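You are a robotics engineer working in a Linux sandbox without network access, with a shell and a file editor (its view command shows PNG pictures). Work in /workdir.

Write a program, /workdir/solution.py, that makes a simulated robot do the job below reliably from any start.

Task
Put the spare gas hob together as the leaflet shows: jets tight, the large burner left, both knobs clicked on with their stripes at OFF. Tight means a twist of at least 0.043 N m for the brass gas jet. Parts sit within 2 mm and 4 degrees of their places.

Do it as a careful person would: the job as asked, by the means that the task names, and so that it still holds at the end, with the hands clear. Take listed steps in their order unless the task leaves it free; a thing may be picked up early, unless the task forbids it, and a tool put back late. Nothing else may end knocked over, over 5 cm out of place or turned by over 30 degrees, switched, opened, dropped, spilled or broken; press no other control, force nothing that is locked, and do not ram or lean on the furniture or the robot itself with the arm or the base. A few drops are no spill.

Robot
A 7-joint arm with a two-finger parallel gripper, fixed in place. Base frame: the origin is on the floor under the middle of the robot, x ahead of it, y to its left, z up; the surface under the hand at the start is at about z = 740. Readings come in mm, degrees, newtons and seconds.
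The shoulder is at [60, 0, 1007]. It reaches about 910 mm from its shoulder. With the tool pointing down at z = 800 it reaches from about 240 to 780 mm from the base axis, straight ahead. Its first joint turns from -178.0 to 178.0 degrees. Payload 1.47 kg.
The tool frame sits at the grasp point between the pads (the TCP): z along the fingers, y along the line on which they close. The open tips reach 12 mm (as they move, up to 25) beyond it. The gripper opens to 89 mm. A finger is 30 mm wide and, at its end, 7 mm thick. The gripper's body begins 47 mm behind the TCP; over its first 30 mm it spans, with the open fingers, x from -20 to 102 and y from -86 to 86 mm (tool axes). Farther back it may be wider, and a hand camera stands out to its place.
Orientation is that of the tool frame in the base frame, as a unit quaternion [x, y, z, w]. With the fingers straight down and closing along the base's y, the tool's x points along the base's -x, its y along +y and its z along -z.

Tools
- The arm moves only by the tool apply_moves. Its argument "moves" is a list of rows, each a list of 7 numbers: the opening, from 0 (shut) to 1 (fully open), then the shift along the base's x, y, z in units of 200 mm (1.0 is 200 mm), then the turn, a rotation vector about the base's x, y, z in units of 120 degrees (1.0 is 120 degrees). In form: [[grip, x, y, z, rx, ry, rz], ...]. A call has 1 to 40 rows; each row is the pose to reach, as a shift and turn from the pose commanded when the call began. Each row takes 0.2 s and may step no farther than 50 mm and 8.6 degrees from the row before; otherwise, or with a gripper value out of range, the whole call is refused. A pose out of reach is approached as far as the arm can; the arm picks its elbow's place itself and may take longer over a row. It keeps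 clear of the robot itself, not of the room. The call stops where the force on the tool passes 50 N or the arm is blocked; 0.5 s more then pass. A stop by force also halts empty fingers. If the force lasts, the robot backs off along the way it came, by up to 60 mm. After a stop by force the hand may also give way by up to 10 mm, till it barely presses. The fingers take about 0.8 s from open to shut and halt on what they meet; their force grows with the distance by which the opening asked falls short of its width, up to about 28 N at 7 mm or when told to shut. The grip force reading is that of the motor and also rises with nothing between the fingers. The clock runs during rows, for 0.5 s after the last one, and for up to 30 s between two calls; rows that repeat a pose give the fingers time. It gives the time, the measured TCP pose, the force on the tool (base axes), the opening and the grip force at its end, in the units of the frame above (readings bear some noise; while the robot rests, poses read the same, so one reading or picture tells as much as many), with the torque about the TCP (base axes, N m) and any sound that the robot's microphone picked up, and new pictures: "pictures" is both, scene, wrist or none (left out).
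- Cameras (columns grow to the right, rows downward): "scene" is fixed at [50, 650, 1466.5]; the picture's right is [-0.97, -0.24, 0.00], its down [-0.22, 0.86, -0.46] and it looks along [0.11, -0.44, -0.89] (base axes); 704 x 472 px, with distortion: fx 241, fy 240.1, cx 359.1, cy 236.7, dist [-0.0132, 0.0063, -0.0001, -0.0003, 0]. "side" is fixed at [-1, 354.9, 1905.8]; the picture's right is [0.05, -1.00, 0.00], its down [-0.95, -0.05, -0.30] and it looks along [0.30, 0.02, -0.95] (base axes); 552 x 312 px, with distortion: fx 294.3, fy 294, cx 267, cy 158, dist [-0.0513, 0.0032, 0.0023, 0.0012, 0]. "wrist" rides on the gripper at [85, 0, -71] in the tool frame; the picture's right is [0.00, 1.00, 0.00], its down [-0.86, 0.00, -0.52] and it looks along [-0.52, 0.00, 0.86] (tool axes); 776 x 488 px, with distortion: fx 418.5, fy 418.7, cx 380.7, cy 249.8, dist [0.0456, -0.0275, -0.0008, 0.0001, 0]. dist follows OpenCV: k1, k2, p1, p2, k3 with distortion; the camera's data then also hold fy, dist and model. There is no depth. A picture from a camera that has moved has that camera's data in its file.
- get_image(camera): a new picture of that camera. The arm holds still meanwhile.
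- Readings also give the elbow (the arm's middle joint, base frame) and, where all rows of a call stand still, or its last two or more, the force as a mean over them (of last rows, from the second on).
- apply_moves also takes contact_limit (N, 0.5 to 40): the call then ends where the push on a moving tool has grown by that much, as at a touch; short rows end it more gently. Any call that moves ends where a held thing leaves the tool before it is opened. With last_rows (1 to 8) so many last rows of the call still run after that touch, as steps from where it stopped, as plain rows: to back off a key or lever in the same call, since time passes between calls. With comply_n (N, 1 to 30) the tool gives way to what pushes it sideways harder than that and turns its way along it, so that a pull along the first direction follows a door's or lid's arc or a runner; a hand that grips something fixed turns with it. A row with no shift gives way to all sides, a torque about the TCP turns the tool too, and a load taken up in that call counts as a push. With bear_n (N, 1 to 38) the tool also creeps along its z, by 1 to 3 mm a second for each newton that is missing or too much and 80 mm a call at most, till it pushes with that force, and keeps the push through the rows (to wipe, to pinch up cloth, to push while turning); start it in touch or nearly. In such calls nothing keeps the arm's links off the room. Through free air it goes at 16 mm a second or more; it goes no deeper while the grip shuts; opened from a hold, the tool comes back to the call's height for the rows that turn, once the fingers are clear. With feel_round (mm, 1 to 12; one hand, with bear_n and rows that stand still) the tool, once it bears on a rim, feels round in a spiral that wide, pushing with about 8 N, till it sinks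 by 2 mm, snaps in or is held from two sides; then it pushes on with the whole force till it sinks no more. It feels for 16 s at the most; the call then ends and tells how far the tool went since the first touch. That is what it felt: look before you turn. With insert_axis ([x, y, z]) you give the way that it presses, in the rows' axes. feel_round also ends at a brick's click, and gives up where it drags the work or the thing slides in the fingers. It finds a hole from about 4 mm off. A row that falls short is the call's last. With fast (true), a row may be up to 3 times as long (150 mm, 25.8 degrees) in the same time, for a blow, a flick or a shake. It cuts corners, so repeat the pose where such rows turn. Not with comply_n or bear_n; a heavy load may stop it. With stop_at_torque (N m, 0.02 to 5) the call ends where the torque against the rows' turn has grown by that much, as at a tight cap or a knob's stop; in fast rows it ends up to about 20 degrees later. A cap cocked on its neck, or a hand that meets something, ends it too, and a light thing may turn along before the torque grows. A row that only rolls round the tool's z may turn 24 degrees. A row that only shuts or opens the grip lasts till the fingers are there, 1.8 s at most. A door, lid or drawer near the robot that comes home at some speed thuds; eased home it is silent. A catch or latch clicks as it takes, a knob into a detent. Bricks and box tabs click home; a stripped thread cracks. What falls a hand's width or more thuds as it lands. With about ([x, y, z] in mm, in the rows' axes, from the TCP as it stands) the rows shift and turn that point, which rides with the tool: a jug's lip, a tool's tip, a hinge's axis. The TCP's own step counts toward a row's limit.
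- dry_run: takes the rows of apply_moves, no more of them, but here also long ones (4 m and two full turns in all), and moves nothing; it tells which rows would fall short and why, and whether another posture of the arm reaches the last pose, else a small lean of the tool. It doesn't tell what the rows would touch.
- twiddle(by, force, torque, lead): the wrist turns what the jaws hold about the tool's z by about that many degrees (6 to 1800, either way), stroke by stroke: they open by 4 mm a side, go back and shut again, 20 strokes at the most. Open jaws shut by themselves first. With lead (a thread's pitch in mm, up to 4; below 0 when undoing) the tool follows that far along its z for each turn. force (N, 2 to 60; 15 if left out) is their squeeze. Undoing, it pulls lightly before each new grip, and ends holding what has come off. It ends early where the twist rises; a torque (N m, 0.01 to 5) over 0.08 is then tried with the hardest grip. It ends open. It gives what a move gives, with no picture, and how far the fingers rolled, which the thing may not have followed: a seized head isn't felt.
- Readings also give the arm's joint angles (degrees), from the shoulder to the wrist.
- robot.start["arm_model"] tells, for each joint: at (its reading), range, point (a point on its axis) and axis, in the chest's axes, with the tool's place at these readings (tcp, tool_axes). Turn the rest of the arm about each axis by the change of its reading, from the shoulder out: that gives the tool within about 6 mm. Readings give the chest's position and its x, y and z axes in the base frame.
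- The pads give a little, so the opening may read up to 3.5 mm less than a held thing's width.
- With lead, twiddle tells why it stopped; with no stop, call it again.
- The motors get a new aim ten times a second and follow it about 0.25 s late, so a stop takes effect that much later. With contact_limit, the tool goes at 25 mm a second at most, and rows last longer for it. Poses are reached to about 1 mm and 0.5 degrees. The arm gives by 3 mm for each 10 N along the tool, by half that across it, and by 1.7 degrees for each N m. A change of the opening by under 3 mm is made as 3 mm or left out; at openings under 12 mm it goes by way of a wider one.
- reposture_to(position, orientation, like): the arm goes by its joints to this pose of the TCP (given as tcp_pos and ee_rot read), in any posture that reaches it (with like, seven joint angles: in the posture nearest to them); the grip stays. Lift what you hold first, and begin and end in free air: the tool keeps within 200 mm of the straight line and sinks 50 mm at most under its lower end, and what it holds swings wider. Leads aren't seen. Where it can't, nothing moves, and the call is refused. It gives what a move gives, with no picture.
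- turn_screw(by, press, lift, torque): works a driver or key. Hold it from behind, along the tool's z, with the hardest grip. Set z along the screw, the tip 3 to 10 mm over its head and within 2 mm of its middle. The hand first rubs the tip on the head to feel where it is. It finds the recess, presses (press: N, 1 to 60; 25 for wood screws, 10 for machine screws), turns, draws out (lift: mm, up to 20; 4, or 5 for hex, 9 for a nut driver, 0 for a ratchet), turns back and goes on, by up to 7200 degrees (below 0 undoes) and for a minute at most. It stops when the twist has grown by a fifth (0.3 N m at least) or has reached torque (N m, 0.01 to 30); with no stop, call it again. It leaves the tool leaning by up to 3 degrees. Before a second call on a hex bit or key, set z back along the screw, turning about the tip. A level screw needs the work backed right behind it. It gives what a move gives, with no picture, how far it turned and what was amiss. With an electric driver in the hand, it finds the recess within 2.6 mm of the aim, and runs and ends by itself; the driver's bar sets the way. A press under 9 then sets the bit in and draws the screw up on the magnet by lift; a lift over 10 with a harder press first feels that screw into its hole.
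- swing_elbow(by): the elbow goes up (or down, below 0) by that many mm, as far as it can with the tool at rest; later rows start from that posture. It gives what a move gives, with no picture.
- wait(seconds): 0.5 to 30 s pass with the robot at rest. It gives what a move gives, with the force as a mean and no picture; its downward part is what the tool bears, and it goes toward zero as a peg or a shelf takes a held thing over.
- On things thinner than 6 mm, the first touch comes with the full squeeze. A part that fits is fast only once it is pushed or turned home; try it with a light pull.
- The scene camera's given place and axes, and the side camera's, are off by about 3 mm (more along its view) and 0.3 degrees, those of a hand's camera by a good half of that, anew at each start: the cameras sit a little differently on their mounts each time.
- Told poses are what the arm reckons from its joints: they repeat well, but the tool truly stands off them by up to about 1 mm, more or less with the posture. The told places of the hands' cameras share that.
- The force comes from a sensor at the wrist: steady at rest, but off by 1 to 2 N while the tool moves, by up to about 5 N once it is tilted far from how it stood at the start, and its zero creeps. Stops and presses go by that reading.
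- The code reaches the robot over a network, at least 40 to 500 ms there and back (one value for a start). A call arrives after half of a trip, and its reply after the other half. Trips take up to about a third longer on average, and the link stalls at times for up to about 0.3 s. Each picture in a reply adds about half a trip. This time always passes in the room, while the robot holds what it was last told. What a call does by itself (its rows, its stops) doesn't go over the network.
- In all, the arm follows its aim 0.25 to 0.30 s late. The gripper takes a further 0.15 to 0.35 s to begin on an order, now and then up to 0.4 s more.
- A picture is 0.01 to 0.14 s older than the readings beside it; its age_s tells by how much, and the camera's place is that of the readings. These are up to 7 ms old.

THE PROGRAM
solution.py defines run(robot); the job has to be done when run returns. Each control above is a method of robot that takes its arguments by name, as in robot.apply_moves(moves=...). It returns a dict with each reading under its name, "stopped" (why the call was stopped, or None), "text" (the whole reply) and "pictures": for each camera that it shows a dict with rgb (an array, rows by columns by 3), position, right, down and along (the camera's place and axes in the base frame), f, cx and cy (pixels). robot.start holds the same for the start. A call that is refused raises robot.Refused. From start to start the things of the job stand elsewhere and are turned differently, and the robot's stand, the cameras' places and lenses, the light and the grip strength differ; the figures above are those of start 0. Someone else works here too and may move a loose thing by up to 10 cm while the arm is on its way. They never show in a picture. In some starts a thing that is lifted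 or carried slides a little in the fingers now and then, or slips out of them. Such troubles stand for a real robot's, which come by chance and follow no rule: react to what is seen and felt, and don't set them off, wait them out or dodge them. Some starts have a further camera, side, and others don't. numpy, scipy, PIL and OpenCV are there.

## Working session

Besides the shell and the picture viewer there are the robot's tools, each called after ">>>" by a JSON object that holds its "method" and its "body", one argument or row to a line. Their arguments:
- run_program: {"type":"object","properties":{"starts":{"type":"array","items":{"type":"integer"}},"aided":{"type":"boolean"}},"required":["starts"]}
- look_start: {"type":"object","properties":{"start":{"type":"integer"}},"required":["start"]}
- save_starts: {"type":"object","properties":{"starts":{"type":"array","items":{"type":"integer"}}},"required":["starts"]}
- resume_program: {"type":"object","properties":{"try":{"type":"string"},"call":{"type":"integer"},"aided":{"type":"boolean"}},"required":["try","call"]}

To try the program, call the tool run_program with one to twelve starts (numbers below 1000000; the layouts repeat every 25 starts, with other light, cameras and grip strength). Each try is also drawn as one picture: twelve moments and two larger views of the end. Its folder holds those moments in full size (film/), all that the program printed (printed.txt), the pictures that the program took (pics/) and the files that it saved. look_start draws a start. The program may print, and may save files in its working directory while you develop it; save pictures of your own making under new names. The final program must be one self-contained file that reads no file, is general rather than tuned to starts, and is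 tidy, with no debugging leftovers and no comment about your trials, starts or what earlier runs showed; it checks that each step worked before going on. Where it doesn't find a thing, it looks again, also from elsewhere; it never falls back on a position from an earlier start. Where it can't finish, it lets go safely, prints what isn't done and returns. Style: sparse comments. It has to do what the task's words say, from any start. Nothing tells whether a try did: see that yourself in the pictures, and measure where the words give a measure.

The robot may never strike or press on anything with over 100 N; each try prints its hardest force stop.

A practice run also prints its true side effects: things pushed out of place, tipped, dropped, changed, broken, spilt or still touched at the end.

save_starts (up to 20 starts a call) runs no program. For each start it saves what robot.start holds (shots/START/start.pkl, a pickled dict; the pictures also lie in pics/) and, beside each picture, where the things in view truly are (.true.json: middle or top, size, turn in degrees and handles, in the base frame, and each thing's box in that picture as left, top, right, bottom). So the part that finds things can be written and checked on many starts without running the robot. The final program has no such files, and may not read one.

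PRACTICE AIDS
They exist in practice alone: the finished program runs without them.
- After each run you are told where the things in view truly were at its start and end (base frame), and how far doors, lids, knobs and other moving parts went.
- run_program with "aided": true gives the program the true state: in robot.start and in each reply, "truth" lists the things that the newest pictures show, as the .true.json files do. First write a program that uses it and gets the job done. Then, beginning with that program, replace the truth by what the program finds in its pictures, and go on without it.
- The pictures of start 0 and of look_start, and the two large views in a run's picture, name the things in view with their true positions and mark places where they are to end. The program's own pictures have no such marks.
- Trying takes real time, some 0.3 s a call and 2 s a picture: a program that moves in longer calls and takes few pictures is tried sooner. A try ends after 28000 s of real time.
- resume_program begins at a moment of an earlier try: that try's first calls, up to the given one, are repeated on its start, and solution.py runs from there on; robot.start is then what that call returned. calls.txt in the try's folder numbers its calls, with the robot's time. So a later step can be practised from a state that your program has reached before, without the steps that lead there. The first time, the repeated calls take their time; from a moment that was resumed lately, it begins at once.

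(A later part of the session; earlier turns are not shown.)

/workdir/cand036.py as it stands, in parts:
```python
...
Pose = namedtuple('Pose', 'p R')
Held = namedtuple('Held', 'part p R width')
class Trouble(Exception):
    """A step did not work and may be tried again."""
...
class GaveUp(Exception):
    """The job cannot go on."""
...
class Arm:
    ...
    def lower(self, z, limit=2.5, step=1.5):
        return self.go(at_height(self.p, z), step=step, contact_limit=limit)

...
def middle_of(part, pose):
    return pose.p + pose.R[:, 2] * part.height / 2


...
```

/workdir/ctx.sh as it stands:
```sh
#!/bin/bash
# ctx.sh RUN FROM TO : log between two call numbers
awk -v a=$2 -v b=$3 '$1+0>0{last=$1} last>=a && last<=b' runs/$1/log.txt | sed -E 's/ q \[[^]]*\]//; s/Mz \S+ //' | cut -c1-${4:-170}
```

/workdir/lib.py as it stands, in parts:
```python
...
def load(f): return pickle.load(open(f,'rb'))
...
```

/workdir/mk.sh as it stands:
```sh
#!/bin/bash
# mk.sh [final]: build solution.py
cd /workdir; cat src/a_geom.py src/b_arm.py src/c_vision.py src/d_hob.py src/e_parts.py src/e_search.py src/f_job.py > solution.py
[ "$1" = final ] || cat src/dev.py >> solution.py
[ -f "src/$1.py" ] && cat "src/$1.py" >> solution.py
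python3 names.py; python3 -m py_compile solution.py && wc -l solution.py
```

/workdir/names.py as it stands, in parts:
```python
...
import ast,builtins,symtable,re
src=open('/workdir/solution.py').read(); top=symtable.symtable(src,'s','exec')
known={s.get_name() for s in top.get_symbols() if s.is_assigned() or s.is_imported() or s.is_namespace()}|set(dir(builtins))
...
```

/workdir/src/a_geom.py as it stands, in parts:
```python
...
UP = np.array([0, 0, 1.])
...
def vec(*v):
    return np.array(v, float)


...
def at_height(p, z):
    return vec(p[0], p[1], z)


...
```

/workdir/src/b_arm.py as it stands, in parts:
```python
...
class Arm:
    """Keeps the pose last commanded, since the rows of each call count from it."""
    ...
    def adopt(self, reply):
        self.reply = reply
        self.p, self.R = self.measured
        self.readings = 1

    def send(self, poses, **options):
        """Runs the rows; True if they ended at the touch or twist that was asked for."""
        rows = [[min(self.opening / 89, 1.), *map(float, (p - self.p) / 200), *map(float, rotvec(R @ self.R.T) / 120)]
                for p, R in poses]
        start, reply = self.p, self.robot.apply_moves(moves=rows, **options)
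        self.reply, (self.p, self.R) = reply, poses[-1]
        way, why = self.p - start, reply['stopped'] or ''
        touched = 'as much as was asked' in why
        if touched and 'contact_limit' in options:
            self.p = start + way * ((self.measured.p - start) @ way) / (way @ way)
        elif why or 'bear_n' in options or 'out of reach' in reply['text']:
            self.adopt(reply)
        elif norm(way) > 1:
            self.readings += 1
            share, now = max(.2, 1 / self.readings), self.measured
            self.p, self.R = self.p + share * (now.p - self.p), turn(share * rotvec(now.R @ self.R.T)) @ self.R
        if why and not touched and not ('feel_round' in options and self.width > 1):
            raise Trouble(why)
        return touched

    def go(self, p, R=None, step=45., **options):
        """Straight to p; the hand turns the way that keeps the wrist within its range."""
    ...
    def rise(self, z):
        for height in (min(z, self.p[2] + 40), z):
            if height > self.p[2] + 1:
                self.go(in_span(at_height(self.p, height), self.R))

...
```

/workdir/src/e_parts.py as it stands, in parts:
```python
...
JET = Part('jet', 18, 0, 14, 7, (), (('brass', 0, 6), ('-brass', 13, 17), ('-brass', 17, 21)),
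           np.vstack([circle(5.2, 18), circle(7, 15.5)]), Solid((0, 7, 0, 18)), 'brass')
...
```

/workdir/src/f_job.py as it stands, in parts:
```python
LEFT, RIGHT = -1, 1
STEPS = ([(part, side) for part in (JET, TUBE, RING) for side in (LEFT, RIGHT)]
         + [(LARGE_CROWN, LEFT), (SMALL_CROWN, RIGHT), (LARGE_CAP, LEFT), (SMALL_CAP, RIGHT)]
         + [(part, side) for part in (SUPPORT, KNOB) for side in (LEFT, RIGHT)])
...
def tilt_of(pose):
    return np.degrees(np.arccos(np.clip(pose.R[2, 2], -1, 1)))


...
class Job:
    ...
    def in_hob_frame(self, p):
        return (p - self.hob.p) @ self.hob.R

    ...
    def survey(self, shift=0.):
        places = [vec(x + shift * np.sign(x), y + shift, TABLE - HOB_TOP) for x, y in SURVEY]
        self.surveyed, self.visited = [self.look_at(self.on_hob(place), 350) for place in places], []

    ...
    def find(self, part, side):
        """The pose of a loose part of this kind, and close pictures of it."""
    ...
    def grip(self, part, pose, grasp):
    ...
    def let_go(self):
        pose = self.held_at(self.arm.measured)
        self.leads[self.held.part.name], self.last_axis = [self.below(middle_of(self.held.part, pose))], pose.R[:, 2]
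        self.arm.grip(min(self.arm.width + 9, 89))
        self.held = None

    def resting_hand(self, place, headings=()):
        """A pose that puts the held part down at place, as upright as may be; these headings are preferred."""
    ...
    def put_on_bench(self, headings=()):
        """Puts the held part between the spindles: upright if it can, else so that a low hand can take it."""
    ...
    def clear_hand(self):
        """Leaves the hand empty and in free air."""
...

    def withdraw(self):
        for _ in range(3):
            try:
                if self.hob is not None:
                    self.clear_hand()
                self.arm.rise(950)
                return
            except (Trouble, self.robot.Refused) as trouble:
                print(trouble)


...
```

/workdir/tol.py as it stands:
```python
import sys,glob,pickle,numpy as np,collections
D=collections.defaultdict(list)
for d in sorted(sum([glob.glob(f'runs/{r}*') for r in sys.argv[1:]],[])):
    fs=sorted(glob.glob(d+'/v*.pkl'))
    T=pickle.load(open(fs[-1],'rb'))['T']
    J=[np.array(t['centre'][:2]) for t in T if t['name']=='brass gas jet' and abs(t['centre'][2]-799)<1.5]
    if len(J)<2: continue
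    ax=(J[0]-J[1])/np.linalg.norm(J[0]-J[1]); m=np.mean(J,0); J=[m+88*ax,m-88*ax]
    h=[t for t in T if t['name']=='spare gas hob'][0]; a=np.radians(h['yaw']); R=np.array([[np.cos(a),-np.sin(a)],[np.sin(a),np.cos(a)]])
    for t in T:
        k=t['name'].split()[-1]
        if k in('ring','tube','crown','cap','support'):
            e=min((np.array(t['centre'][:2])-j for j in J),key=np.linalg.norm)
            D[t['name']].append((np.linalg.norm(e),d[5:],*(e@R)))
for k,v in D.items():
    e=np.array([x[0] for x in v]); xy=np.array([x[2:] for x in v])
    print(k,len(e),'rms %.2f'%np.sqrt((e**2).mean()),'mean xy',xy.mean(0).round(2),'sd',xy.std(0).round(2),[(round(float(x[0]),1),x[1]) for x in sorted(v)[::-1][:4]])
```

View /workdir/runs/051_start50003/film.png

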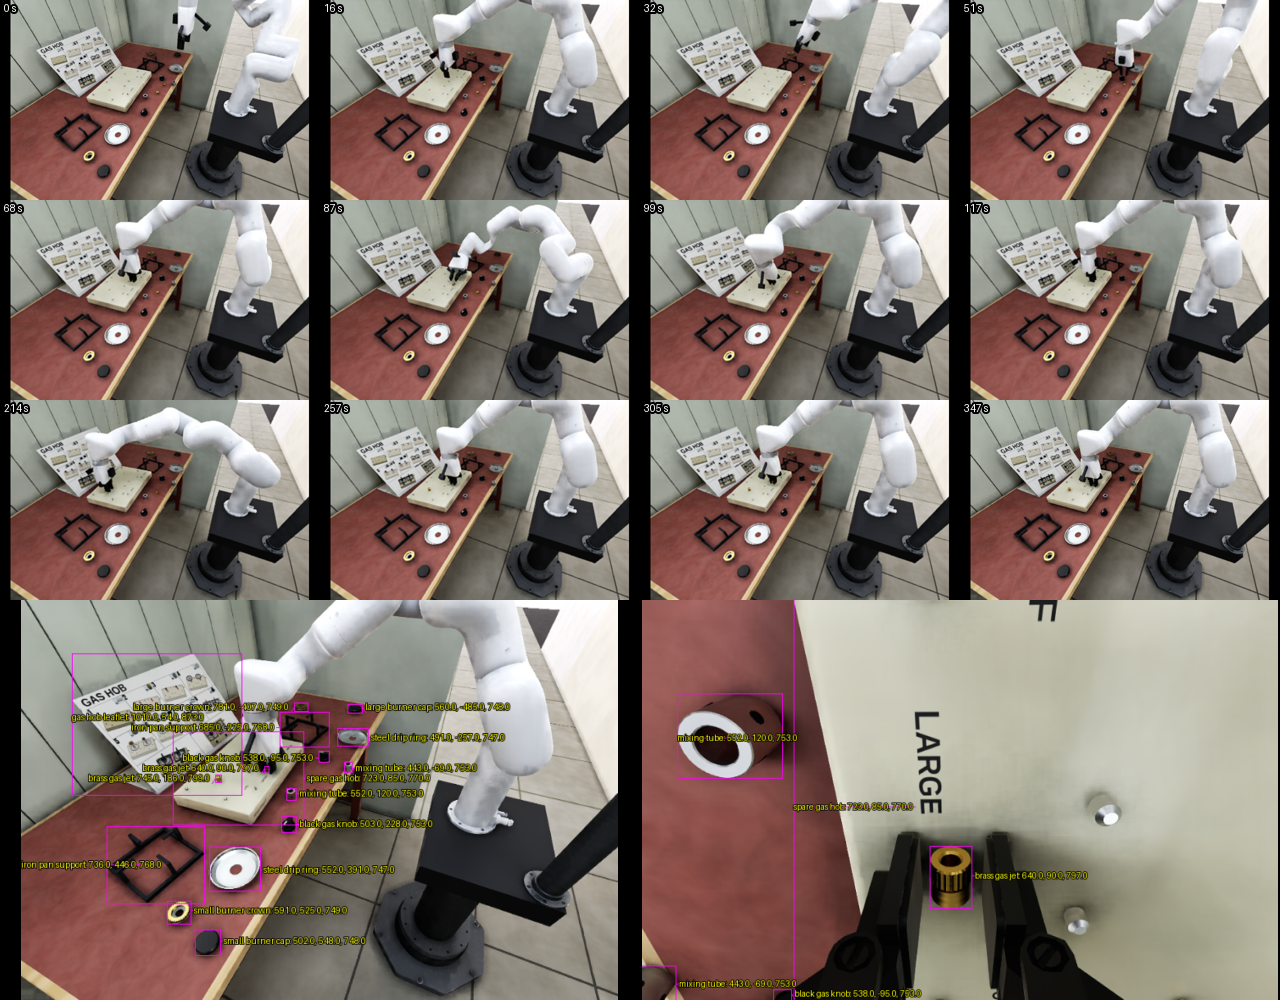

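```bash
cd /workdir && ./ctx.sh 051_start50003 36 62 150 | grep -v "rise.go\|travel.go" ; echo ...; ./ctx.sh 051_start50003 92 107 150; grep -c "" runs/0[345]*/printed.txt >/dev/null; grep -l "passed its limit" runs/0[2-5]*/printed.txt
cat src/a_geom.py src/b_arm.py > solution.py; cat >> solution.py <<'E'


def run(robot):
    arm = Arm(robot); arm.opening = 0; p0 = arm.p.copy()
    def step(p, **k):
        try: t = arm.go(p, **k)
        except Trouble as e: t = 'FORCE'
        return t, arm.reply['tcp_pos'][2], arm.reply['force'][2]
    def free():
        out = []
        for _ in range(6):
            out.append(step(arm.p + UP * 3))
            if out[-1][0] != 'FORCE': break
        return out
    for d in ((0, 0), (0, 0), (0, 0), (0, -10), (0, 10), (10, 0), (-8, 0), (3, 3), (0, -25)):
        step(at_height(p0 + vec(*d, 0), 826))
        print(d, step(at_height(arm.p, 807), step=1.5, contact_limit=2.5), 'off:', free())
    step(at_height(p0, 818.5))
    print([step(at_height(p0, z)) for z in np.arange(817.5, 814.4, -.5)], free())
    step(p0)
E
```

```text
36 advance.grip.grip t 56.3 [500.1, -40.8, 766.4] F [0.1, -0.3, 0.4] w 14.0 
## resting_hand at [0.0, -112.0, 0.0] head 90 pitch 0 tilt 90
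41 swing_elbow t 66.3 [640.2, 89.6, 847.2] F [0.0, -0.3, 0.0] w 14.0 out of reach, approached as far as the arm can: row 1
42 PIC advance.put_on_bench.carry_to_hob
44 put_down.descend.go t 68.6 [640.9, 90.0, 833.9] F [0.2, -0.2, 0.0] w 14.0 
45 put_down.lower.go t 72.4 [641.0, 89.8, 816.2] F [0.2, -0.1, 0.6] w 14.0 stopped in row 15: TOUCH
46 put_down.let_go.grip t 73.7 [641.0, 89.8, 816.2] F [0.3, -0.1, 0.3] w 22.8 
49 PIC find.examine.look_at
## examine jet at [0.0, -112.0, 0.0] -> [0.3, -110.4, 7.0] tilt 90 err [0.3, -0.6, -0.0] true tilt 90 yaw 4.0 mine 98.0
## choose_grasp ready False w 14 twist 91 pitch 70 roll 0 slack 73 intr 0
53 reposture_to t 85.8 [645.2, 68.1, 903.1] F [0.1, -0.3, 0.2] w 23.7 
54 travel.descend.go t 87.0 [645.0, 68.1, 838.0] F [0.1, -0.2, 0.2] w 23.7 
55 PIC advance.grip
56 advance.grip.go t 90.8 [645.8, 68.4, 813.4] F [0.0, -0.3, 0.1] w 23.7 stopped in row 12: TOUCH
57 advance.grip.go t 91.7 [645.7, 68.4, 814.8] F [0.0, -0.1, 0.1] w 23.7 
58 advance.grip.grip t 93.0 [645.7, 68.5, 814.6] F [0.1, -0.3, 0.1] w 13.7 
## resting_hand at [0.0, -112.0, 0.0] head 96 pitch -20 tilt 0
61 put_down.descend.go t 98.8 [637.5, 108.1, 838.2] F [0.2, -0.4, 0.2] w 13.7 
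62 put_down.lower.go t 102.5 [637.6, 108.1, 820.8] F [0.2, -0.4, 0.6] w 13.7 stopped in row 15: TOUCH
...
92 PIC watch_hob.look.look_at
## track_hob True 3 [752.3, 97.4, 790.0] -86.00 err [-0.8, -1.0] -0.00
## sits_right jet -1 True share 0.84 off 0.6 err [1.1, -0.9, 0.0] true tilt 0 yaw 94.0 mine 4.0
93 look_at.travel.go t 229.1 [482.6, 42.6, 849.0] F [0.1, -0.4, 0.1] w 88.8 
94 travel.descend.go t 231.8 [482.4, 41.8, 824.6] F [-0.2, -0.1, 0.0] w 88.8 
95 PIC find.examine.look_at
## examine jet at [35.0, -246.0, -50.0] -> [32.5, -246.9, -43.0] tilt 90 err [0.2, -1.3, -0.0] true tilt 90 yaw -141.0 mine 36.0
## choose_grasp ready False w 14 twist 30 pitch 0 roll 0 slack 273 intr 0
96 grip.rise.go t 233.6 [482.5, 41.6, 850.7] F [0.0, -0.3, 0.7] w 88.8 
97 grip.travel.go t 235.6 [508.7, 47.9, 851.3] F [-0.2, -0.4, 0.3] w 24.4 
98 travel.descend.go t 238.7 [508.4, 47.6, 791.4] F [-0.1, -0.4, 0.5] w 24.4 
99 PIC advance.grip
100 advance.grip.go t 241.7 [508.8, 47.5, 766.4] F [0.2, -0.3, 0.4] w 24.4 
101 advance.grip.grip t 243.2 [508.6, 47.4, 766.1] F [0.1, -0.4, 0.3] w 13.7 
## resting_hand at [0.0, -112.0, 0.0] head 90 pitch -0 tilt 90
102 travel.rise.go t 244.2 [508.0, 47.2, 806.6] F [0.0, -0.2, -0.1] w 13.7 
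103 travel.rise.go t 245.4 [508.3, 47.6, 854.4] F [-0.2, -0.3, 0.0] w 13.7 
104 carry.travel.go t 247.7 [641.0, 89.7, 854.3] F [-0.1, -0.3, 0.3] w 13.7 
105 PIC advance.put_on_bench.carry_to_hob
106 carry.travel.go t 248.9 [640.7, 90.0, 854.5] F [0.0, -0.5, 0.0] w 13.7 
107 put_down.descend.go t 250.7 [640.7, 89.7, 834.0] F [0.0, -0.3, 0.3] w 13.7 
runs/022_start28/printed.txt
runs/022_start31/printed.txt
runs/023_start12/printed.txt
runs/051_start50003/printed.txt
```

>>> {"method": "resume_program", "body": {
  "try": "051_start50003",
  "call": 107
}}

```text
start 50003: the program ran to its end; ended at 306 s after 40 calls; force stops 9, the hardest at 50 N; side effects: hob jet small is still touched; picture: runs/052_start50003/film.png
truly, at the start (base frame, mm): spare gas hob middle [723.0, 85.0, 770.0], turned -86.0 degrees; mixing tube middle [443.0, -69.0, 753.0], turned -12.0 degrees; steel drip ring middle [491.0, -257.0, 747.0], turned 131.0 degrees; large burner crown middle [781.0, -407.0, 749.0], turned -142.0 degrees; large burner cap middle [560.0, -485.0, 748.0], turned -79.0 degrees; iron pan support middle [685.0, -225.0, 768.0], turned -98.0 degrees; mixing tube middle [552.0, 120.0, 753.0], turned 37.0 degrees; steel drip ring middle [552.0, 391.0, 747.0], turned -80.0 degrees; small burner crown middle [591.0, 525.0, 749.0], turned 53.0 degrees; small burner cap middle [502.0, 548.0, 748.0], turned 23.0 degrees; iron pan support middle [736.0, 446.0, 768.0], turned 80.0 degrees; brass gas jet middle [501.0, -41.0, 747.0], turned 94.0 degrees; black gas knob middle [538.0, -95.0, 753.0], turned -77.0 degrees; brass gas jet middle [508.0, 49.0, 747.0], turned -141.0 degrees; black gas knob middle [503.0, 228.0, 753.0], turned -4.0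 degrees
truly, at the end (base frame, mm): spare gas hob middle [723.0, 85.0, 770.0], turned -86.0 degrees; mixing tube middle [443.0, -69.0, 753.0], turned -12.0 degrees; steel drip ring middle [491.0, -257.0, 747.0], turned 131.0 degrees; large burner crown middle [781.0, -407.0, 749.0], turned -142.0 degrees; large burner cap middle [560.0, -485.0, 748.0], turned -79.0 degrees; iron pan support middle [685.0, -225.0, 768.0], turned -98.0 degrees; mixing tube middle [552.0, 120.0, 753.0], turned 37.0 degrees; steel drip ring middle [552.0, 391.0, 747.0], turned -80.0 degrees; small burner crown middle [591.0, 525.0, 749.0], turned 53.0 degrees; small burner cap middle [502.0, 548.0, 748.0], turned 23.0 degrees; iron pan support middle [736.0, 446.0, 768.0], turned 80.0 degrees; brass gas jet middle [745.0, 186.0, 799.0], turned 94.0 degrees; black gas knob middle [538.0, -95.0, 753.0], turned -77.0 degrees; brass gas jet middle [641.0, 90.0, 815.0], turned 8.0 degrees; black gas knob middle [503.0, 228.0, 753.0], turned -4.0 degrees; gas hob leaflet middle [1010.0, 54.0, 873.0], turned -92.0 degrees
(0, 0) ('FORCE', 815.4, 0.7) off: [(False, 818.2, 0.2)]
(0, 0) ('FORCE', 815.8, 1.9) off: [(False, 817.3, 0.4)]
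(0, 0) ('FORCE', 815.0, 8.7) off: [(False, 817.2, 0.3)]
(0, -10) ('FORCE', 815.9, 0.6) off: [(False, 818.5, 0.3)]
(0, 10) ('FORCE', 815.5, 0.2) off: [(False, 817.9, 0.2)]
(10, 0) ('FORCE', 815.7, 0.7) off: [('FORCE', 815.5, 1.7), (False, 817.8, 0.3)]
(-8, 0) (True, 815.1, 0.8) off: [(False, 818.5, 0.3)]
(3, 3) (True, 815.8, 0.8) off: [('FORCE', 815.5, 1.2), (False, 818.3, 0.2)]
(0, -25) (True, 815.2, 0.9) off: [(False, 818.3, 0.3)]
[(False, 817.4, 0.4), (False, 817.6, 0.3), (False, 816.5, 0.2), (False, 816.7, 0.2), (False, 815.3, 0.5), (False, 815.5, 0.5), (False, 815.8, 2.4)] [('FORCE', 816.6, 2.0), (False, 818.2, 0.4)]
```

```bash
cd /workdir && python3 - <<'E'
def edit(p,*pairs):
    s=open(p).read()
    for a,b in pairs:
        assert s.count(a)==1,(a,s.count(a))
        s=s.replace(a,b)
    open(p,'w').write(s)
edit('src/b_arm.py',
('''        if why and not touched and not ('feel_round' in options and self.width > 1):
            raise Trouble(why)
        return touched
''','''        if 'passed its limit' in why and way[2] < 1 and options.get('contact_limit', 0) < 10:
            self.lift_clear()
            touched = 'contact_limit' in options
        if why and not touched and not ('feel_round' in options and self.width > 1):
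            raise Trouble(why)
        return touched

    def lift_clear(self):
        """Takes the hand just off what it has met."""
        for _ in range(6):
            self.adopt(self.robot.apply_moves(moves=[[min(self.opening / 89, 1.), 0, 0, 1.5 / 200, 0, 0, 0]]))
            if not self.reply['stopped']:
                break
'''))
edit('src/f_job.py',
('''        self.arm.grip(min(self.arm.width + 9, 89))
        self.held = None
''','''        self.held = None
        self.arm.grip(min(self.arm.width + 9, 89))
'''),
('''    def withdraw(self):
        for _ in range(3):''','''    def withdraw(self):
        for _ in range(6):'''))
E
python3 tol.py 051 2>&1 | tail -25; grep -n "!!\|lower_home short\|DONE\|choose_grasp\|## examine\|in_hand knob" runs/051_start49002/log.txt | tail -36 | cut -c1-170
```

```text
mixing tube 22 rms 0.95 mean xy [-0.04  0.81] sd [0.31 0.38] [(1.5, '051_start51006'), (1.4, '051_start56014'), (1.1, '051_start59020'), (1.0, '051_start57015')]
steel drip ring 22 rms 0.80 mean xy [0.01 0.24] sd [0.58 0.49] [(1.5, '051_start59020'), (1.5, '051_start51006'), (1.4, '051_start55013'), (1.1, '051_start56014')]
large burner crown 11 rms 1.07 mean xy [0.2  0.64] sd [0.65 0.52] [(1.7, '051_start54012'), (1.5, '051_start51006'), (1.4, '051_start52007'), (1.2, '051_start53009')]
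large burner cap 11 rms 0.83 mean xy [0.21 0.07] sd [0.59 0.54] [(1.6, '051_start53009'), (1.2, '051_start51006'), (1.0, '051_start52007'), (1.0, '051_start55013')]
iron pan support 22 rms 0.95 mean xy [0.08 0.42] sd [0.66 0.53] [(1.4, '051_start60023'), (1.4, '051_start55013'), (1.3, '051_start54012'), (1.2, '051_start51006')]
small burner crown 11 rms 0.84 mean xy [-0.13  0.26] sd [0.46 0.64] [(1.4, '051_start56014'), (1.4, '051_start52007'), (1.0, '051_start57015'), (1.0, '051_start58016')]
small burner cap 11 rms 0.82 mean xy [-0.27  0.02] sd [0.52 0.58] [(1.4, '051_start52007'), (1.0, '051_start53009'), (1.0, '051_start58016'), (1.0, '051_start60023')]
582:## examine pan support at [398.0, 21.0, -50.0] -> [395.7, 18.8, -22.0] tilt 0 err [-0.9, 0.2, 0.0] true tilt 0 yaw -80.0 mine 9.5
583:## choose_grasp ready True w 8 twist -4 pitch 10 roll 0 slack 17 intr 0
596:## examine pan support at [396.0, -62.0, -50.0] -> [395.6, -61.8, -22.0] tilt 0 err [-0.7, 1.0, 0.0] true tilt 0 yaw -81.0 mine 9.3
597:## choose_grasp ready True w 8 twist -1 pitch 0 roll 0 slack 42 intr 0
612:## lower_home short -0.1
614:## advance DONE pan support 1 setbacks 0.25 t 993.4 cpu 54
626:## examine knob at [-153.0, -198.0, -50.0] -> [-153.8, -197.0, -36.5] tilt 0 err [-0.1, 0.8, 0.5] true tilt 0 yaw -25.0 mine 65.6
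627:## choose_grasp ready True w 12 twist 4 pitch 0 roll 0 slack 244 intr 0
640:## in_hand knob shift 2.6 share 0.86 TRUE shift [-0.5, 1.2, -0.7] tilt 0
641:## in_hand knob shift 3.8 share 0.89 TRUE shift [-1.0, 0.2, 3.7] tilt 1
648:## lower_home short 5.0
667:!! advance the knob does not find its seat
687:## examine knob at [0.0, -113.0, 0.0] -> [-0.0, -112.4, 13.5] tilt 0 err [-0.3, 0.5, 0.5] true tilt 0 yaw -55.0 mine 34.7
688:## examine_fallen knob at [0.0, -112.0, 0.0] -> [-0.0, -112.4, 13.5] tilt 0 err [-0.3, 0.5, 0.5] true tilt 0 yaw -55.0 mine 34.7
689:## choose_grasp ready True w 12 twist -8 pitch 0 roll 0 slack 173 intr 0
702:## in_hand knob shift 3.0 share 0.88 TRUE shift [-0.0, 0.4, -0.6] tilt 0
703:## in_hand knob shift 3.0 share 0.86 TRUE shift [0.3, -0.4, -0.1] tilt 1
708:## lower_home short 1.2
714:## advance DONE knob -1 setbacks 1 t 1147.8 cpu 65
744:## examine knob at [118.0, -242.0, -50.0] -> [118.0, -241.3, -36.5] tilt 0 err [-0.3, -0.1, 0.5] true tilt 0 yaw 117.0 mine -151.3
745:## examine_fallen knob at [118.0, -241.0, -50.0] -> [118.0, -241.3, -36.5] tilt 0 err [-0.3, -0.1, 0.5] true tilt 0 yaw 117.0 mine -151.3
746:## choose_grasp ready True w 12 twist 2 pitch 0 roll 0 slack 284 intr 0
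781:## examine knob at [1.0, -112.0, 1.0] -> [0.8, -112.3, 13.5] tilt 0 err [-0.7, 0.0, 0.5] true tilt 0 yaw -135.0 mine -45.8
782:## examine_fallen knob at [1.0, -112.0, 0.0] -> [0.8, -112.3, 13.5] tilt 0 err [-0.7, 0.0, 0.5] true tilt 0 yaw -135.0 mine -45.8
783:## choose_grasp ready True w 12 twist -89 pitch 0 roll 0 slack 173 intr 0
796:## in_hand knob shift 3.6 share 0.90 TRUE shift [0.6, -0.1, 0.4] tilt 0
797:## in_hand knob shift 2.5 share 0.84 TRUE shift [-1.0, 0.5, 1.1] tilt 0
804:## lower_home short 4.9
824:!! advance the knob does not find its seat
844:## examine knob at [0.0, -112.0, 1.0] -> [0.1, -112.2, 13.5] tilt 0 err [-0.1, 0.6, 0.5] true tilt 0 yaw -36.0 mine 54.1
845:## examine_fallen knob at [-0.0, -112.0, 0.0] -> [0.1, -112.2, 13.5] tilt 0 err [-0.1, 0.6, 0.5] true tilt 0 yaw -36.0 mine 54.1
846:## choose_grasp ready True w 12 twist 11 pitch 0 roll 0 slack 173 intr 0
859:## in_hand knob shift 3.5 share 0.88 TRUE shift [-0.2, 0.9, -0.2] tilt 0
860:## in_hand knob shift 2.8 share 0.86 TRUE shift [-0.0, 1.3, 0.7] tilt 0
865:## lower_home short 1.5
870:## advance DONE knob 1 setbacks 1.25 t 1432.9 cpu 96
```

```bash
cd /workdir && python3 - <<'E'
import pickle,numpy as np
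d=pickle.load(open('/workdir/runs/051_start50003/v0105.pkl','rb'))
st=dict(hob=[np.asarray(x).tolist() for x in d['hob']],fix=d['fix'].tolist(),gains=d['gains'].tolist(),fitted=d['fitted'],held=[np.asarray(x).tolist() for x in d['held'][1:]])
open('src/res2.py','w').write(f'''

_ST = {st!r}
def _restore(self, **k):
    d = _ST; names = {{p.name: p for p, _ in STEPS}}
    self.hob, self.fix, self.gains = Pose(*map(np.array, d['hob'])), np.array(d['fix']), np.array(d['gains'])
    self.fitted = [(names[n], s) for n, s in d['fitted']]
    self.held = Held(JET, np.array(d['held'][0]), np.array(d['held'][1]), d['held'][2]); self.arm.opening = 0
    try: self.put_on_bench()
    except Trouble as e: print(e); self.clear_hand()
    self.survey()
    Job.find_hob = _find_hob
_find_hob = Job.find_hob
Job.find_hob, Job.calibrate = _restore, lambda self: None
''')
E
./mk.sh res2
```

```text
1787 solution.py
```

>>> {"method": "resume_program", "body": {
  "try": "051_start50003",
  "call": 107,
  "aided": true
}}

```text
start 50003: the program ran to its end; ended at 1020 s after 422 calls; force stops 0; side effects: none; picture: runs/053_start50003/film.png
truly, at the start (base frame, mm): spare gas hob middle [723.0, 85.0, 770.0], turned -86.0 degrees; mixing tube middle [443.0, -69.0, 753.0], turned -12.0 degrees; steel drip ring middle [491.0, -257.0, 747.0], turned 131.0 degrees; large burner crown middle [781.0, -407.0, 749.0], turned -142.0 degrees; large burner cap middle [560.0, -485.0, 748.0], turned -79.0 degrees; iron pan support middle [685.0, -225.0, 768.0], turned -98.0 degrees; mixing tube middle [552.0, 120.0, 753.0], turned 37.0 degrees; steel drip ring middle [552.0, 391.0, 747.0], turned -80.0 degrees; small burner crown middle [591.0, 525.0, 749.0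], turned 53.0 degrees; small burner cap middle [502.0, 548.0, 748.0], turned 23.0 degrees; iron pan support middle [736.0, 446.0, 768.0], turned 80.0 degrees; brass gas jet middle [501.0, -41.0, 747.0], turned 94.0 degrees; black gas knob middle [538.0, -95.0, 753.0], turned -77.0 degrees; brass gas jet middle [508.0, 49.0, 747.0], turned -141.0 degrees; black gas knob middle [503.0, 228.0, 753.0], turned -4.0 degrees
truly, at the end (base frame, mm): spare gas hob middle [723.0, 85.0, 770.0], turned -86.0 degrees; mixing tube middle [759.0, 10.0, 803.0], turned 73.0 degrees; steel drip ring middle [758.0, 10.0, 797.0], turned 162.0 degrees; large burner crown middle [746.0, 185.0, 817.0], turned -97.0 degrees; large burner cap middle [746.0, 186.0, 828.0], turned -35.0 degrees; iron pan support middle [759.0, 10.0, 818.0], turned -86.0 degrees; mixing tube middle [746.0, 185.0, 803.0], turned 39.0 degrees; steel drip ring middle [745.0, 186.0, 797.0], turned -132.0 degrees; small burner crown middle [759.0, 10.0, 817.0], turned 21.0 degrees; small burner cap middle [758.0, 10.0, 828.0], turned -11.0 degrees; iron pan support middle [746.0, 186.0, 818.0], turned 4.0 degrees; black gas knob middle [640.0, 1.0, 805.0], turned -86.0 degrees; black gas knob middle [628.0, 177.0, 805.0], turned -86.0 degrees; gas hob leaflet middle [1010.0, 54.0, 873.0], turned -92.0 degrees
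stopped in row 2: the held thing left the tool; the commanded pose is now the measured one; trying again
stopped in row 1: the held thing left the tool; the commanded pose is now the measured one; trying again
the small cap has slid in the fingers; trying again
calls 422 pictures 91 time 1019.4
```

```bash
cd /workdir && python3 - <<'E'
s=open('src/res2.py').read()
s=s[:s.index('    try: self.put_on_bench()')]+'''    arm = self.arm; p0 = arm.p.copy()
    for k in range(8):
        t = arm.lower(807); print(t, arm.reply['tcp_pos'][2], arm.reply['force'][2], [l for l in arm.reply['text'].split('\\n') if 'stops so far' in l])
        if k >= 4 and not arm.reply['stopped']: break
        arm.go(p0)
    self.let_go(); self.clear_hand()
    pose, views = self.find(JET, RIGHT); print(self.in_hob_frame(middle_of(JET, pose)), tilt_of(pose))
    raise GaveUp('probe over')
Job.find_hob = _restore
'''
open('src/res3.py','w').write(s)
E
./mk.sh res3
```

```text
1790 solution.py
```

>>> {"method": "resume_program", "body": {
  "try": "051_start50003",
  "call": 107,
  "aided": true
}}

```text
start 50003: the program ran to its end; ended at 298 s after 24 calls; force stops 0; side effects: none; picture: runs/054_start50003/film.png
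truly, at the start (base frame, mm): spare gas hob middle [723.0, 85.0, 770.0], turned -86.0 degrees; mixing tube middle [443.0, -69.0, 753.0], turned -12.0 degrees; steel drip ring middle [491.0, -257.0, 747.0], turned 131.0 degrees; large burner crown middle [781.0, -407.0, 749.0], turned -142.0 degrees; large burner cap middle [560.0, -485.0, 748.0], turned -79.0 degrees; iron pan support middle [685.0, -225.0, 768.0], turned -98.0 degrees; mixing tube middle [552.0, 120.0, 753.0], turned 37.0 degrees; steel drip ring middle [552.0, 391.0, 747.0], turned -80.0 degrees; small burner crown middle [591.0, 525.0, 749.0], turned 53.0 degrees; small burner cap middle [502.0, 548.0, 748.0], turned 23.0 degrees; iron pan support middle [736.0, 446.0, 768.0], turned 80.0 degrees; brass gas jet middle [501.0, -41.0, 747.0], turned 94.0 degrees; black gas knob middle [538.0, -95.0, 753.0], turned -77.0 degrees; brass gas jet middle [508.0, 49.0, 747.0], turned -141.0 degrees; black gas knob middle [503.0, 228.0, 753.0], turned -4.0 degrees
truly, at the end (base frame, mm): spare gas hob middle [723.0, 85.0, 770.0], turned -86.0 degrees; mixing tube middle [443.0, -69.0, 753.0], turned -12.0 degrees; steel drip ring middle [491.0, -257.0, 747.0], turned 131.0 degrees; large burner crown middle [781.0, -407.0, 749.0], turned -142.0 degrees; large burner cap middle [560.0, -485.0, 748.0], turned -79.0 degrees; iron pan support middle [685.0, -225.0, 768.0], turned -98.0 degrees; mixing tube middle [552.0, 120.0, 753.0], turned 37.0 degrees; steel drip ring middle [552.0, 391.0, 747.0], turned -80.0 degrees; small burner crown middle [591.0, 525.0, 749.0], turned 53.0 degrees; small burner cap middle [502.0, 548.0, 748.0], turned 23.0 degrees; iron pan support middle [736.0, 446.0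, 768.0], turned 80.0 degrees; brass gas jet middle [745.0, 186.0, 799.0], turned 94.0 degrees; black gas knob middle [538.0, -95.0, 753.0], turned -77.0 degrees; brass gas jet middle [642.0, 90.0, 797.0], turned 4.0 degrees; black gas knob middle [503.0, 228.0, 753.0], turned -4.0 degrees; gas hob leaflet middle [1010.0, 54.0, 873.0], turned -92.0 degrees
True 815.9 1.1 []
True 816.2 1.1 []
True 816.0 0.8 []
True 815.8 1.0 []
True 815.9 1.0 []
True 815.8 1.3 []
True 815.8 1.2 []
True 815.7 1.1 []
[ 5.91298192e-03 -1.10773482e+02  6.99994689e+00] 89.99999999999999
probe over
Not done: the right jet
Not done: the left mixing tube
Not done: the right mixing tube
Not done: the left drip ring
Not done: the right drip ring
Not done: the left large crown
Not done: the right small crown
Not done: the left large cap
Not done: the right small cap
Not done: the left pan support
Not done: the right pan support
Not done: the left knob
Not done: the right knob
calls 24 pictures 1 time 297.8
```

>>> {"method": "resume_program", "body": {
  "try": "051_start50003",
  "call": 107
}}

```text
start 50003: the program ran to its end; ended at 298 s after 24 calls; force stops 0; side effects: none; picture: runs/055_start50003/film.png
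truly, at the start (base frame, mm): spare gas hob middle [723.0, 85.0, 770.0], turned -86.0 degrees; mixing tube middle [443.0, -69.0, 753.0], turned -12.0 degrees; steel drip ring middle [491.0, -257.0, 747.0], turned 131.0 degrees; large burner crown middle [781.0, -407.0, 749.0], turned -142.0 degrees; large burner cap middle [560.0, -485.0, 748.0], turned -79.0 degrees; iron pan support middle [685.0, -225.0, 768.0], turned -98.0 degrees; mixing tube middle [552.0, 120.0, 753.0], turned 37.0 degrees; steel drip ring middle [552.0, 391.0, 747.0], turned -80.0 degrees; small burner crown middle [591.0, 525.0, 749.0], turned 53.0 degrees; small burner cap middle [502.0, 548.0, 748.0], turned 23.0 degrees; iron pan support middle [736.0, 446.0, 768.0], turned 80.0 degrees; brass gas jet middle [501.0, -41.0, 747.0], turned 94.0 degrees; black gas knob middle [538.0, -95.0, 753.0], turned -77.0 degrees; brass gas jet middle [508.0, 49.0, 747.0], turned -141.0 degrees; black gas knob middle [503.0, 228.0, 753.0], turned -4.0 degrees
truly, at the end (base frame, mm): spare gas hob middle [723.0, 85.0, 770.0], turned -86.0 degrees; mixing tube middle [443.0, -69.0, 753.0], turned -12.0 degrees; steel drip ring middle [491.0, -257.0, 747.0], turned 131.0 degrees; large burner crown middle [781.0, -407.0, 749.0], turned -142.0 degrees; large burner cap middle [560.0, -485.0, 748.0], turned -79.0 degrees; iron pan support middle [685.0, -225.0, 768.0], turned -98.0 degrees; mixing tube middle [552.0, 120.0, 753.0], turned 37.0 degrees; steel drip ring middle [552.0, 391.0, 747.0], turned -80.0 degrees; small burner crown middle [591.0, 525.0, 749.0], turned 53.0 degrees; small burner cap middle [502.0, 548.0, 748.0], turned 23.0 degrees; iron pan support middle [736.0, 446.0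, 768.0], turned 80.0 degrees; brass gas jet middle [745.0, 186.0, 799.0], turned 94.0 degrees; black gas knob middle [538.0, -95.0, 753.0], turned -77.0 degrees; brass gas jet middle [641.0, 90.0, 797.0], turned 4.0 degrees; black gas knob middle [503.0, 228.0, 753.0], turned -4.0 degrees; gas hob leaflet middle [1010.0, 54.0, 873.0], turned -92.0 degrees
True 815.9 1.1 []
True 816.2 1.1 []
True 816.0 0.8 []
True 815.8 1.0 []
True 815.9 1.0 []
True 815.8 0.9 []
True 815.9 1.1 []
True 815.8 1.1 []
[   0.70198852 -111.39224548    7.00001947] 89.99999999999999
probe over
Not done: the right jet
Not done: the left mixing tube
Not done: the right mixing tube
Not done: the left drip ring
Not done: the right drip ring
Not done: the left large crown
Not done: the right small crown
Not done: the left large cap
Not done: the right small cap
Not done: the left pan support
Not done: the right pan support
Not done: the left knob
Not done: the right knob
calls 24 pictures 1 time 298.1
```

>>> {"method": "resume_program", "body": {
  "try": "051_start50003",
  "call": 118,
  "aided": true
}}

```text
start 50003: the program ran to its end; ended at 333 s after 22 calls; force stops 0; side effects: none; picture: runs/056_start50003/film.png
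truly, at the start (base frame, mm): spare gas hob middle [723.0, 85.0, 770.0], turned -86.0 degrees; mixing tube middle [443.0, -69.0, 753.0], turned -12.0 degrees; steel drip ring middle [491.0, -257.0, 747.0], turned 131.0 degrees; large burner crown middle [781.0, -407.0, 749.0], turned -142.0 degrees; large burner cap middle [560.0, -485.0, 748.0], turned -79.0 degrees; iron pan support middle [685.0, -225.0, 768.0], turned -98.0 degrees; mixing tube middle [552.0, 120.0, 753.0], turned 37.0 degrees; steel drip ring middle [552.0, 391.0, 747.0], turned -80.0 degrees; small burner crown middle [591.0, 525.0, 749.0], turned 53.0 degrees; small burner cap middle [502.0, 548.0, 748.0], turned 23.0 degrees; iron pan support middle [736.0, 446.0, 768.0], turned 80.0 degrees; brass gas jet middle [501.0, -41.0, 747.0], turned 94.0 degrees; black gas knob middle [538.0, -95.0, 753.0], turned -77.0 degrees; brass gas jet middle [508.0, 49.0, 747.0], turned -141.0 degrees; black gas knob middle [503.0, 228.0, 753.0], turned -4.0 degrees
truly, at the end (base frame, mm): spare gas hob middle [723.0, 85.0, 770.0], turned -86.0 degrees; mixing tube middle [443.0, -69.0, 753.0], turned -12.0 degrees; steel drip ring middle [491.0, -257.0, 747.0], turned 131.0 degrees; large burner crown middle [781.0, -407.0, 749.0], turned -142.0 degrees; large burner cap middle [560.0, -485.0, 748.0], turned -79.0 degrees; iron pan support middle [685.0, -225.0, 768.0], turned -98.0 degrees; mixing tube middle [552.0, 120.0, 753.0], turned 37.0 degrees; steel drip ring middle [552.0, 391.0, 747.0], turned -80.0 degrees; small burner crown middle [591.0, 525.0, 749.0], turned 53.0 degrees; small burner cap middle [502.0, 548.0, 748.0], turned 23.0 degrees; iron pan support middle [736.0, 446.0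, 768.0], turned 80.0 degrees; brass gas jet middle [745.0, 186.0, 799.0], turned 94.0 degrees; black gas knob middle [538.0, -95.0, 753.0], turned -77.0 degrees; brass gas jet middle [643.0, 98.0, 797.0], turned 4.0 degrees; black gas knob middle [503.0, 228.0, 753.0], turned -4.0 degrees; gas hob leaflet middle [1010.0, 54.0, 873.0], turned -92.0 degrees
True 815.9 1.3 []
True 816.2 0.9 []
True 815.9 1.0 []
True 815.8 0.9 []
True 815.9 1.3 []
True 815.8 1.0 []
True 815.9 1.0 []
True 815.8 1.0 []
[  -7.2533885  -108.83910227    7.00000063] 89.99999999999999
probe over
Not done: the right jet
Not done: the left mixing tube
Not done: the right mixing tube
Not done: the left drip ring
Not done: the right drip ring
Not done: the left large crown
Not done: the right small crown
Not done: the left large cap
Not done: the right small cap
Not done: the left pan support
Not done: the right pan support
Not done: the left knob
Not done: the right knob
calls 22 pictures 1 time 333.0
```

```bash
cd /workdir && cat src/a_geom.py src/b_arm.py > solution.py; cat >> solution.py <<'E'


def run(robot):
    arm = Arm(robot); arm.opening = 0; p0 = arm.p.copy()
    def step(p, **k):
        try: t = arm.go(p, **k)
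        except Trouble as e: t = 'TROUBLE'
        return t, arm.reply['tcp_pos'][2], arm.reply['force'][2], 'lifted' if t is True and not arm.reply['stopped'] else ''
    for d in ((0, 0), (0, 0), (0, 0), (0, -10), (0, 10), (10, 0), (-8, 0), (3, 3), (0, -25)):
        step(at_height(arm.p, 826)); step(at_height(p0 + vec(*d, 0), 826))
        r = step(at_height(arm.p, 807), step=1.5, contact_limit=2.5); print(d, r)
        if r[3] and d != (0, 0): break
    arm.grip(23); arm.rise(880)
E
python3 - <<'E'
s=open('/workdir/solution.py').read()
s=s.replace("step(at_height(arm.p, 826)); step(at_height(p0","step(at_height(p0").replace("print(d, r)","print(d, r, step(arm.p + UP * 3) if not (r[3] and d != (0, 0)) else '')")
open('/workdir/solution.py','w').write(s)
E
tail -12 solution.py
```

```text
def run(robot):
    arm = Arm(robot); arm.opening = 0; p0 = arm.p.copy()
    def step(p, **k):
        try: t = arm.go(p, **k)
        except Trouble as e: t = 'TROUBLE'
        return t, arm.reply['tcp_pos'][2], arm.reply['force'][2], 'lifted' if t is True and not arm.reply['stopped'] else ''
    for d in ((0, 0), (0, 0), (0, 0), (0, -10), (0, 10), (10, 0), (-8, 0), (3, 3), (0, -25)):
        step(at_height(p0 + vec(*d, 0), 826))
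        r = step(at_height(arm.p, 807), step=1.5, contact_limit=2.5); print(d, r, step(arm.p + UP * 3) if not (r[3] and d != (0, 0)) else '')
        if r[3] and d != (0, 0): break
    arm.grip(23); arm.rise(880)
```

>>> {"method": "resume_program", "body": {
  "try": "051_start50003",
  "call": 107
}}

```text
start 50003: the program ran to its end; ended at 294 s after 30 calls; force stops 0; side effects: none; picture: runs/057_start50003/film.png
truly, at the start (base frame, mm): spare gas hob middle [723.0, 85.0, 770.0], turned -86.0 degrees; mixing tube middle [443.0, -69.0, 753.0], turned -12.0 degrees; steel drip ring middle [491.0, -257.0, 747.0], turned 131.0 degrees; large burner crown middle [781.0, -407.0, 749.0], turned -142.0 degrees; large burner cap middle [560.0, -485.0, 748.0], turned -79.0 degrees; iron pan support middle [685.0, -225.0, 768.0], turned -98.0 degrees; mixing tube middle [552.0, 120.0, 753.0], turned 37.0 degrees; steel drip ring middle [552.0, 391.0, 747.0], turned -80.0 degrees; small burner crown middle [591.0, 525.0, 749.0], turned 53.0 degrees; small burner cap middle [502.0, 548.0, 748.0], turned 23.0 degrees; iron pan support middle [736.0, 446.0, 768.0], turned 80.0 degrees; brass gas jet middle [501.0, -41.0, 747.0], turned 94.0 degrees; black gas knob middle [538.0, -95.0, 753.0], turned -77.0 degrees; brass gas jet middle [508.0, 49.0, 747.0], turned -141.0 degrees; black gas knob middle [503.0, 228.0, 753.0], turned -4.0 degrees
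truly, at the end (base frame, mm): spare gas hob middle [723.0, 85.0, 770.0], turned -86.0 degrees; mixing tube middle [443.0, -69.0, 753.0], turned -12.0 degrees; steel drip ring middle [491.0, -257.0, 747.0], turned 131.0 degrees; large burner crown middle [781.0, -407.0, 749.0], turned -142.0 degrees; large burner cap middle [560.0, -485.0, 748.0], turned -79.0 degrees; iron pan support middle [685.0, -225.0, 768.0], turned -98.0 degrees; mixing tube middle [552.0, 120.0, 753.0], turned 37.0 degrees; steel drip ring middle [552.0, 391.0, 747.0], turned -80.0 degrees; small burner crown middle [591.0, 525.0, 749.0], turned 53.0 degrees; small burner cap middle [502.0, 548.0, 748.0], turned 23.0 degrees; iron pan support middle [736.0, 446.0, 768.0], turned 80.0 degrees; brass gas jet middle [745.0, 186.0, 799.0], turned 94.0 degrees; black gas knob middle [538.0, -95.0, 753.0], turned -77.0 degrees; brass gas jet middle [641.0, 65.0, 797.0], turned 4.0 degrees; black gas knob middle [503.0, 228.0, 753.0], turned -4.0 degrees; gas hob leaflet middle [1010.0, 54.0, 873.0], turned -92.0 degrees
(0, 0) (True, 816.0, 1.0, '') (False, 819.4, 0.0, '')
(0, 0) (True, 816.0, 0.9, '') (False, 819.3, 0.3, '')
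(0, 0) (True, 815.9, 0.8, '') (False, 819.1, 0.3, '')
(0, -10) (True, 815.9, 1.1, '') (False, 819.1, 0.1, '')
(0, 10) (True, 815.8, 1.0, '') (False, 819.0, 0.3, '')
(10, 0) (True, 815.9, 0.9, '') (False, 819.2, 0.2, '')
(-8, 0) (True, 815.8, 0.9, '') (False, 818.6, 0.1, '')
(3, 3) (True, 815.9, 0.8, '') (False, 818.9, 0.4, '')
(0, -25) (True, 815.8, 1.1, '') (False, 819.1, 0.3, '')
```

```bash
cd /workdir && cat > w5.py <<'E'
exec(open('src/a_geom.py').read()+open('src/b_arm.py').read())
WHY='stopped in row 15: the force on the tool passed its limit at 50 N (the readings are from after the stop); the commanded pose is now the measured one'
class Fake:
    def __init__(s,stops): s.stops=list(stops); s.z=834.; s.calls=[]; s.start=s.reply(None)
    def reply(s,why): return dict(tcp_pos=[640,90,s.z],ee_rot=[0,1,0,0],width=13.7,stopped=why,text=why or '')
    def apply_moves(s,moves,**k):
        assert all(len(m)==7 and 0<=m[0]<=1 for m in moves); s.calls.append(round(moves[-1][3]*200,1))
        if s.stops and s.stops.pop(0): s.z=min(s.z,815.5); return s.reply(WHY)
        s.z+=moves[-1][3]*200; return s.reply(None)
for name,stops,act in (('lower',[1,0],lambda a:a.lower(807)),('lower, 2 more stops',[1,1,1,0],lambda a:a.lower(807)),('open',[1,0],lambda a:a.grip(22)),
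                       ('press knob',[1],lambda a:a.lower(807,limit=40)),('pull up',[1],lambda a:a.go(a.p+UP*12,contact_limit=4))):
    r=Fake(stops); a=Arm(r)
    try: out=act(a)
    except Trouble: out='Trouble'
    print(name,out,r.calls,a.p[2])
E
python3 w5.py; ./mk.sh final; awk 'length>120' solution.py | wc -l; grep -n "log(\|pickle\|truth\|open(" solution.py; grep -n "#" solution.py; cp solution.py cand058.py
```

```text
lower True [-27.0, 1.5] 817.0
lower, 2 more stops True [-27.0, 1.5, 1.5, 1.5] 817.0
open Trouble [0.0, 1.5] 817.0
press knob Trouble [-27.0] 815.5
pull up Trouble [12.0] 815.5
1684 solution.py
0
295:    c = np.log(rgb + 6)
325:    c = blur(np.log(rgb + 15), .8)
661:        inner, face = np.log(rings((8.8, 10.7), 26).mean(-1) + 1)
677:        yellow = np.log((rgb[..., 1] + 6) / (rgb[..., 2] + 6))
703:        return np.log(view.sample(view.project(points))[0].mean(-1) + 30)
715:    lead = np.log(ribs[groove + 8:groove + 28].sum() / ribs[groove - 27:groove - 7].sum())
19:# Hob frame: origin on its top midway between the studs, x to the right, y to the back.
453:# An outline is a table of edge points: place, direction (with the outside on its right), how far the wall drops
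454:# from that edge where it looks the same as the top, and +1 or -1 where outside is the brighter or darker side.
506:# seat: height of the fitted part's foot over the hob; width: what the fingers hold;
507:# circles and bands (material, radii): how it looks in the plane at height `face`.
850:# Per kind of part. tips: height of the finger tips over its foot; room: for each open finger;
851:# entry, short: how high over its seat it may first touch and may stay;
852:# score, match: the least that counts as the part in a close picture, upright and in any attitude;
853:# band: from where to where its widest wall reaches; lying: its tilt once it has fallen over;
854:# topple: the tilt from which it still drops upright; cover: the part that hides it or holds it captive.
864:# width: of what the fingers take; ready: the part may be fitted from this grip.
972:    # Places
1020:        leaflet = np.minimum(300 - abs(x), (y - 150 - .35 * z) / 3)  # its foremost possible place, so it counts less
1023:    # Looking
1264:    # Gripping
1448:    # Fitting
```

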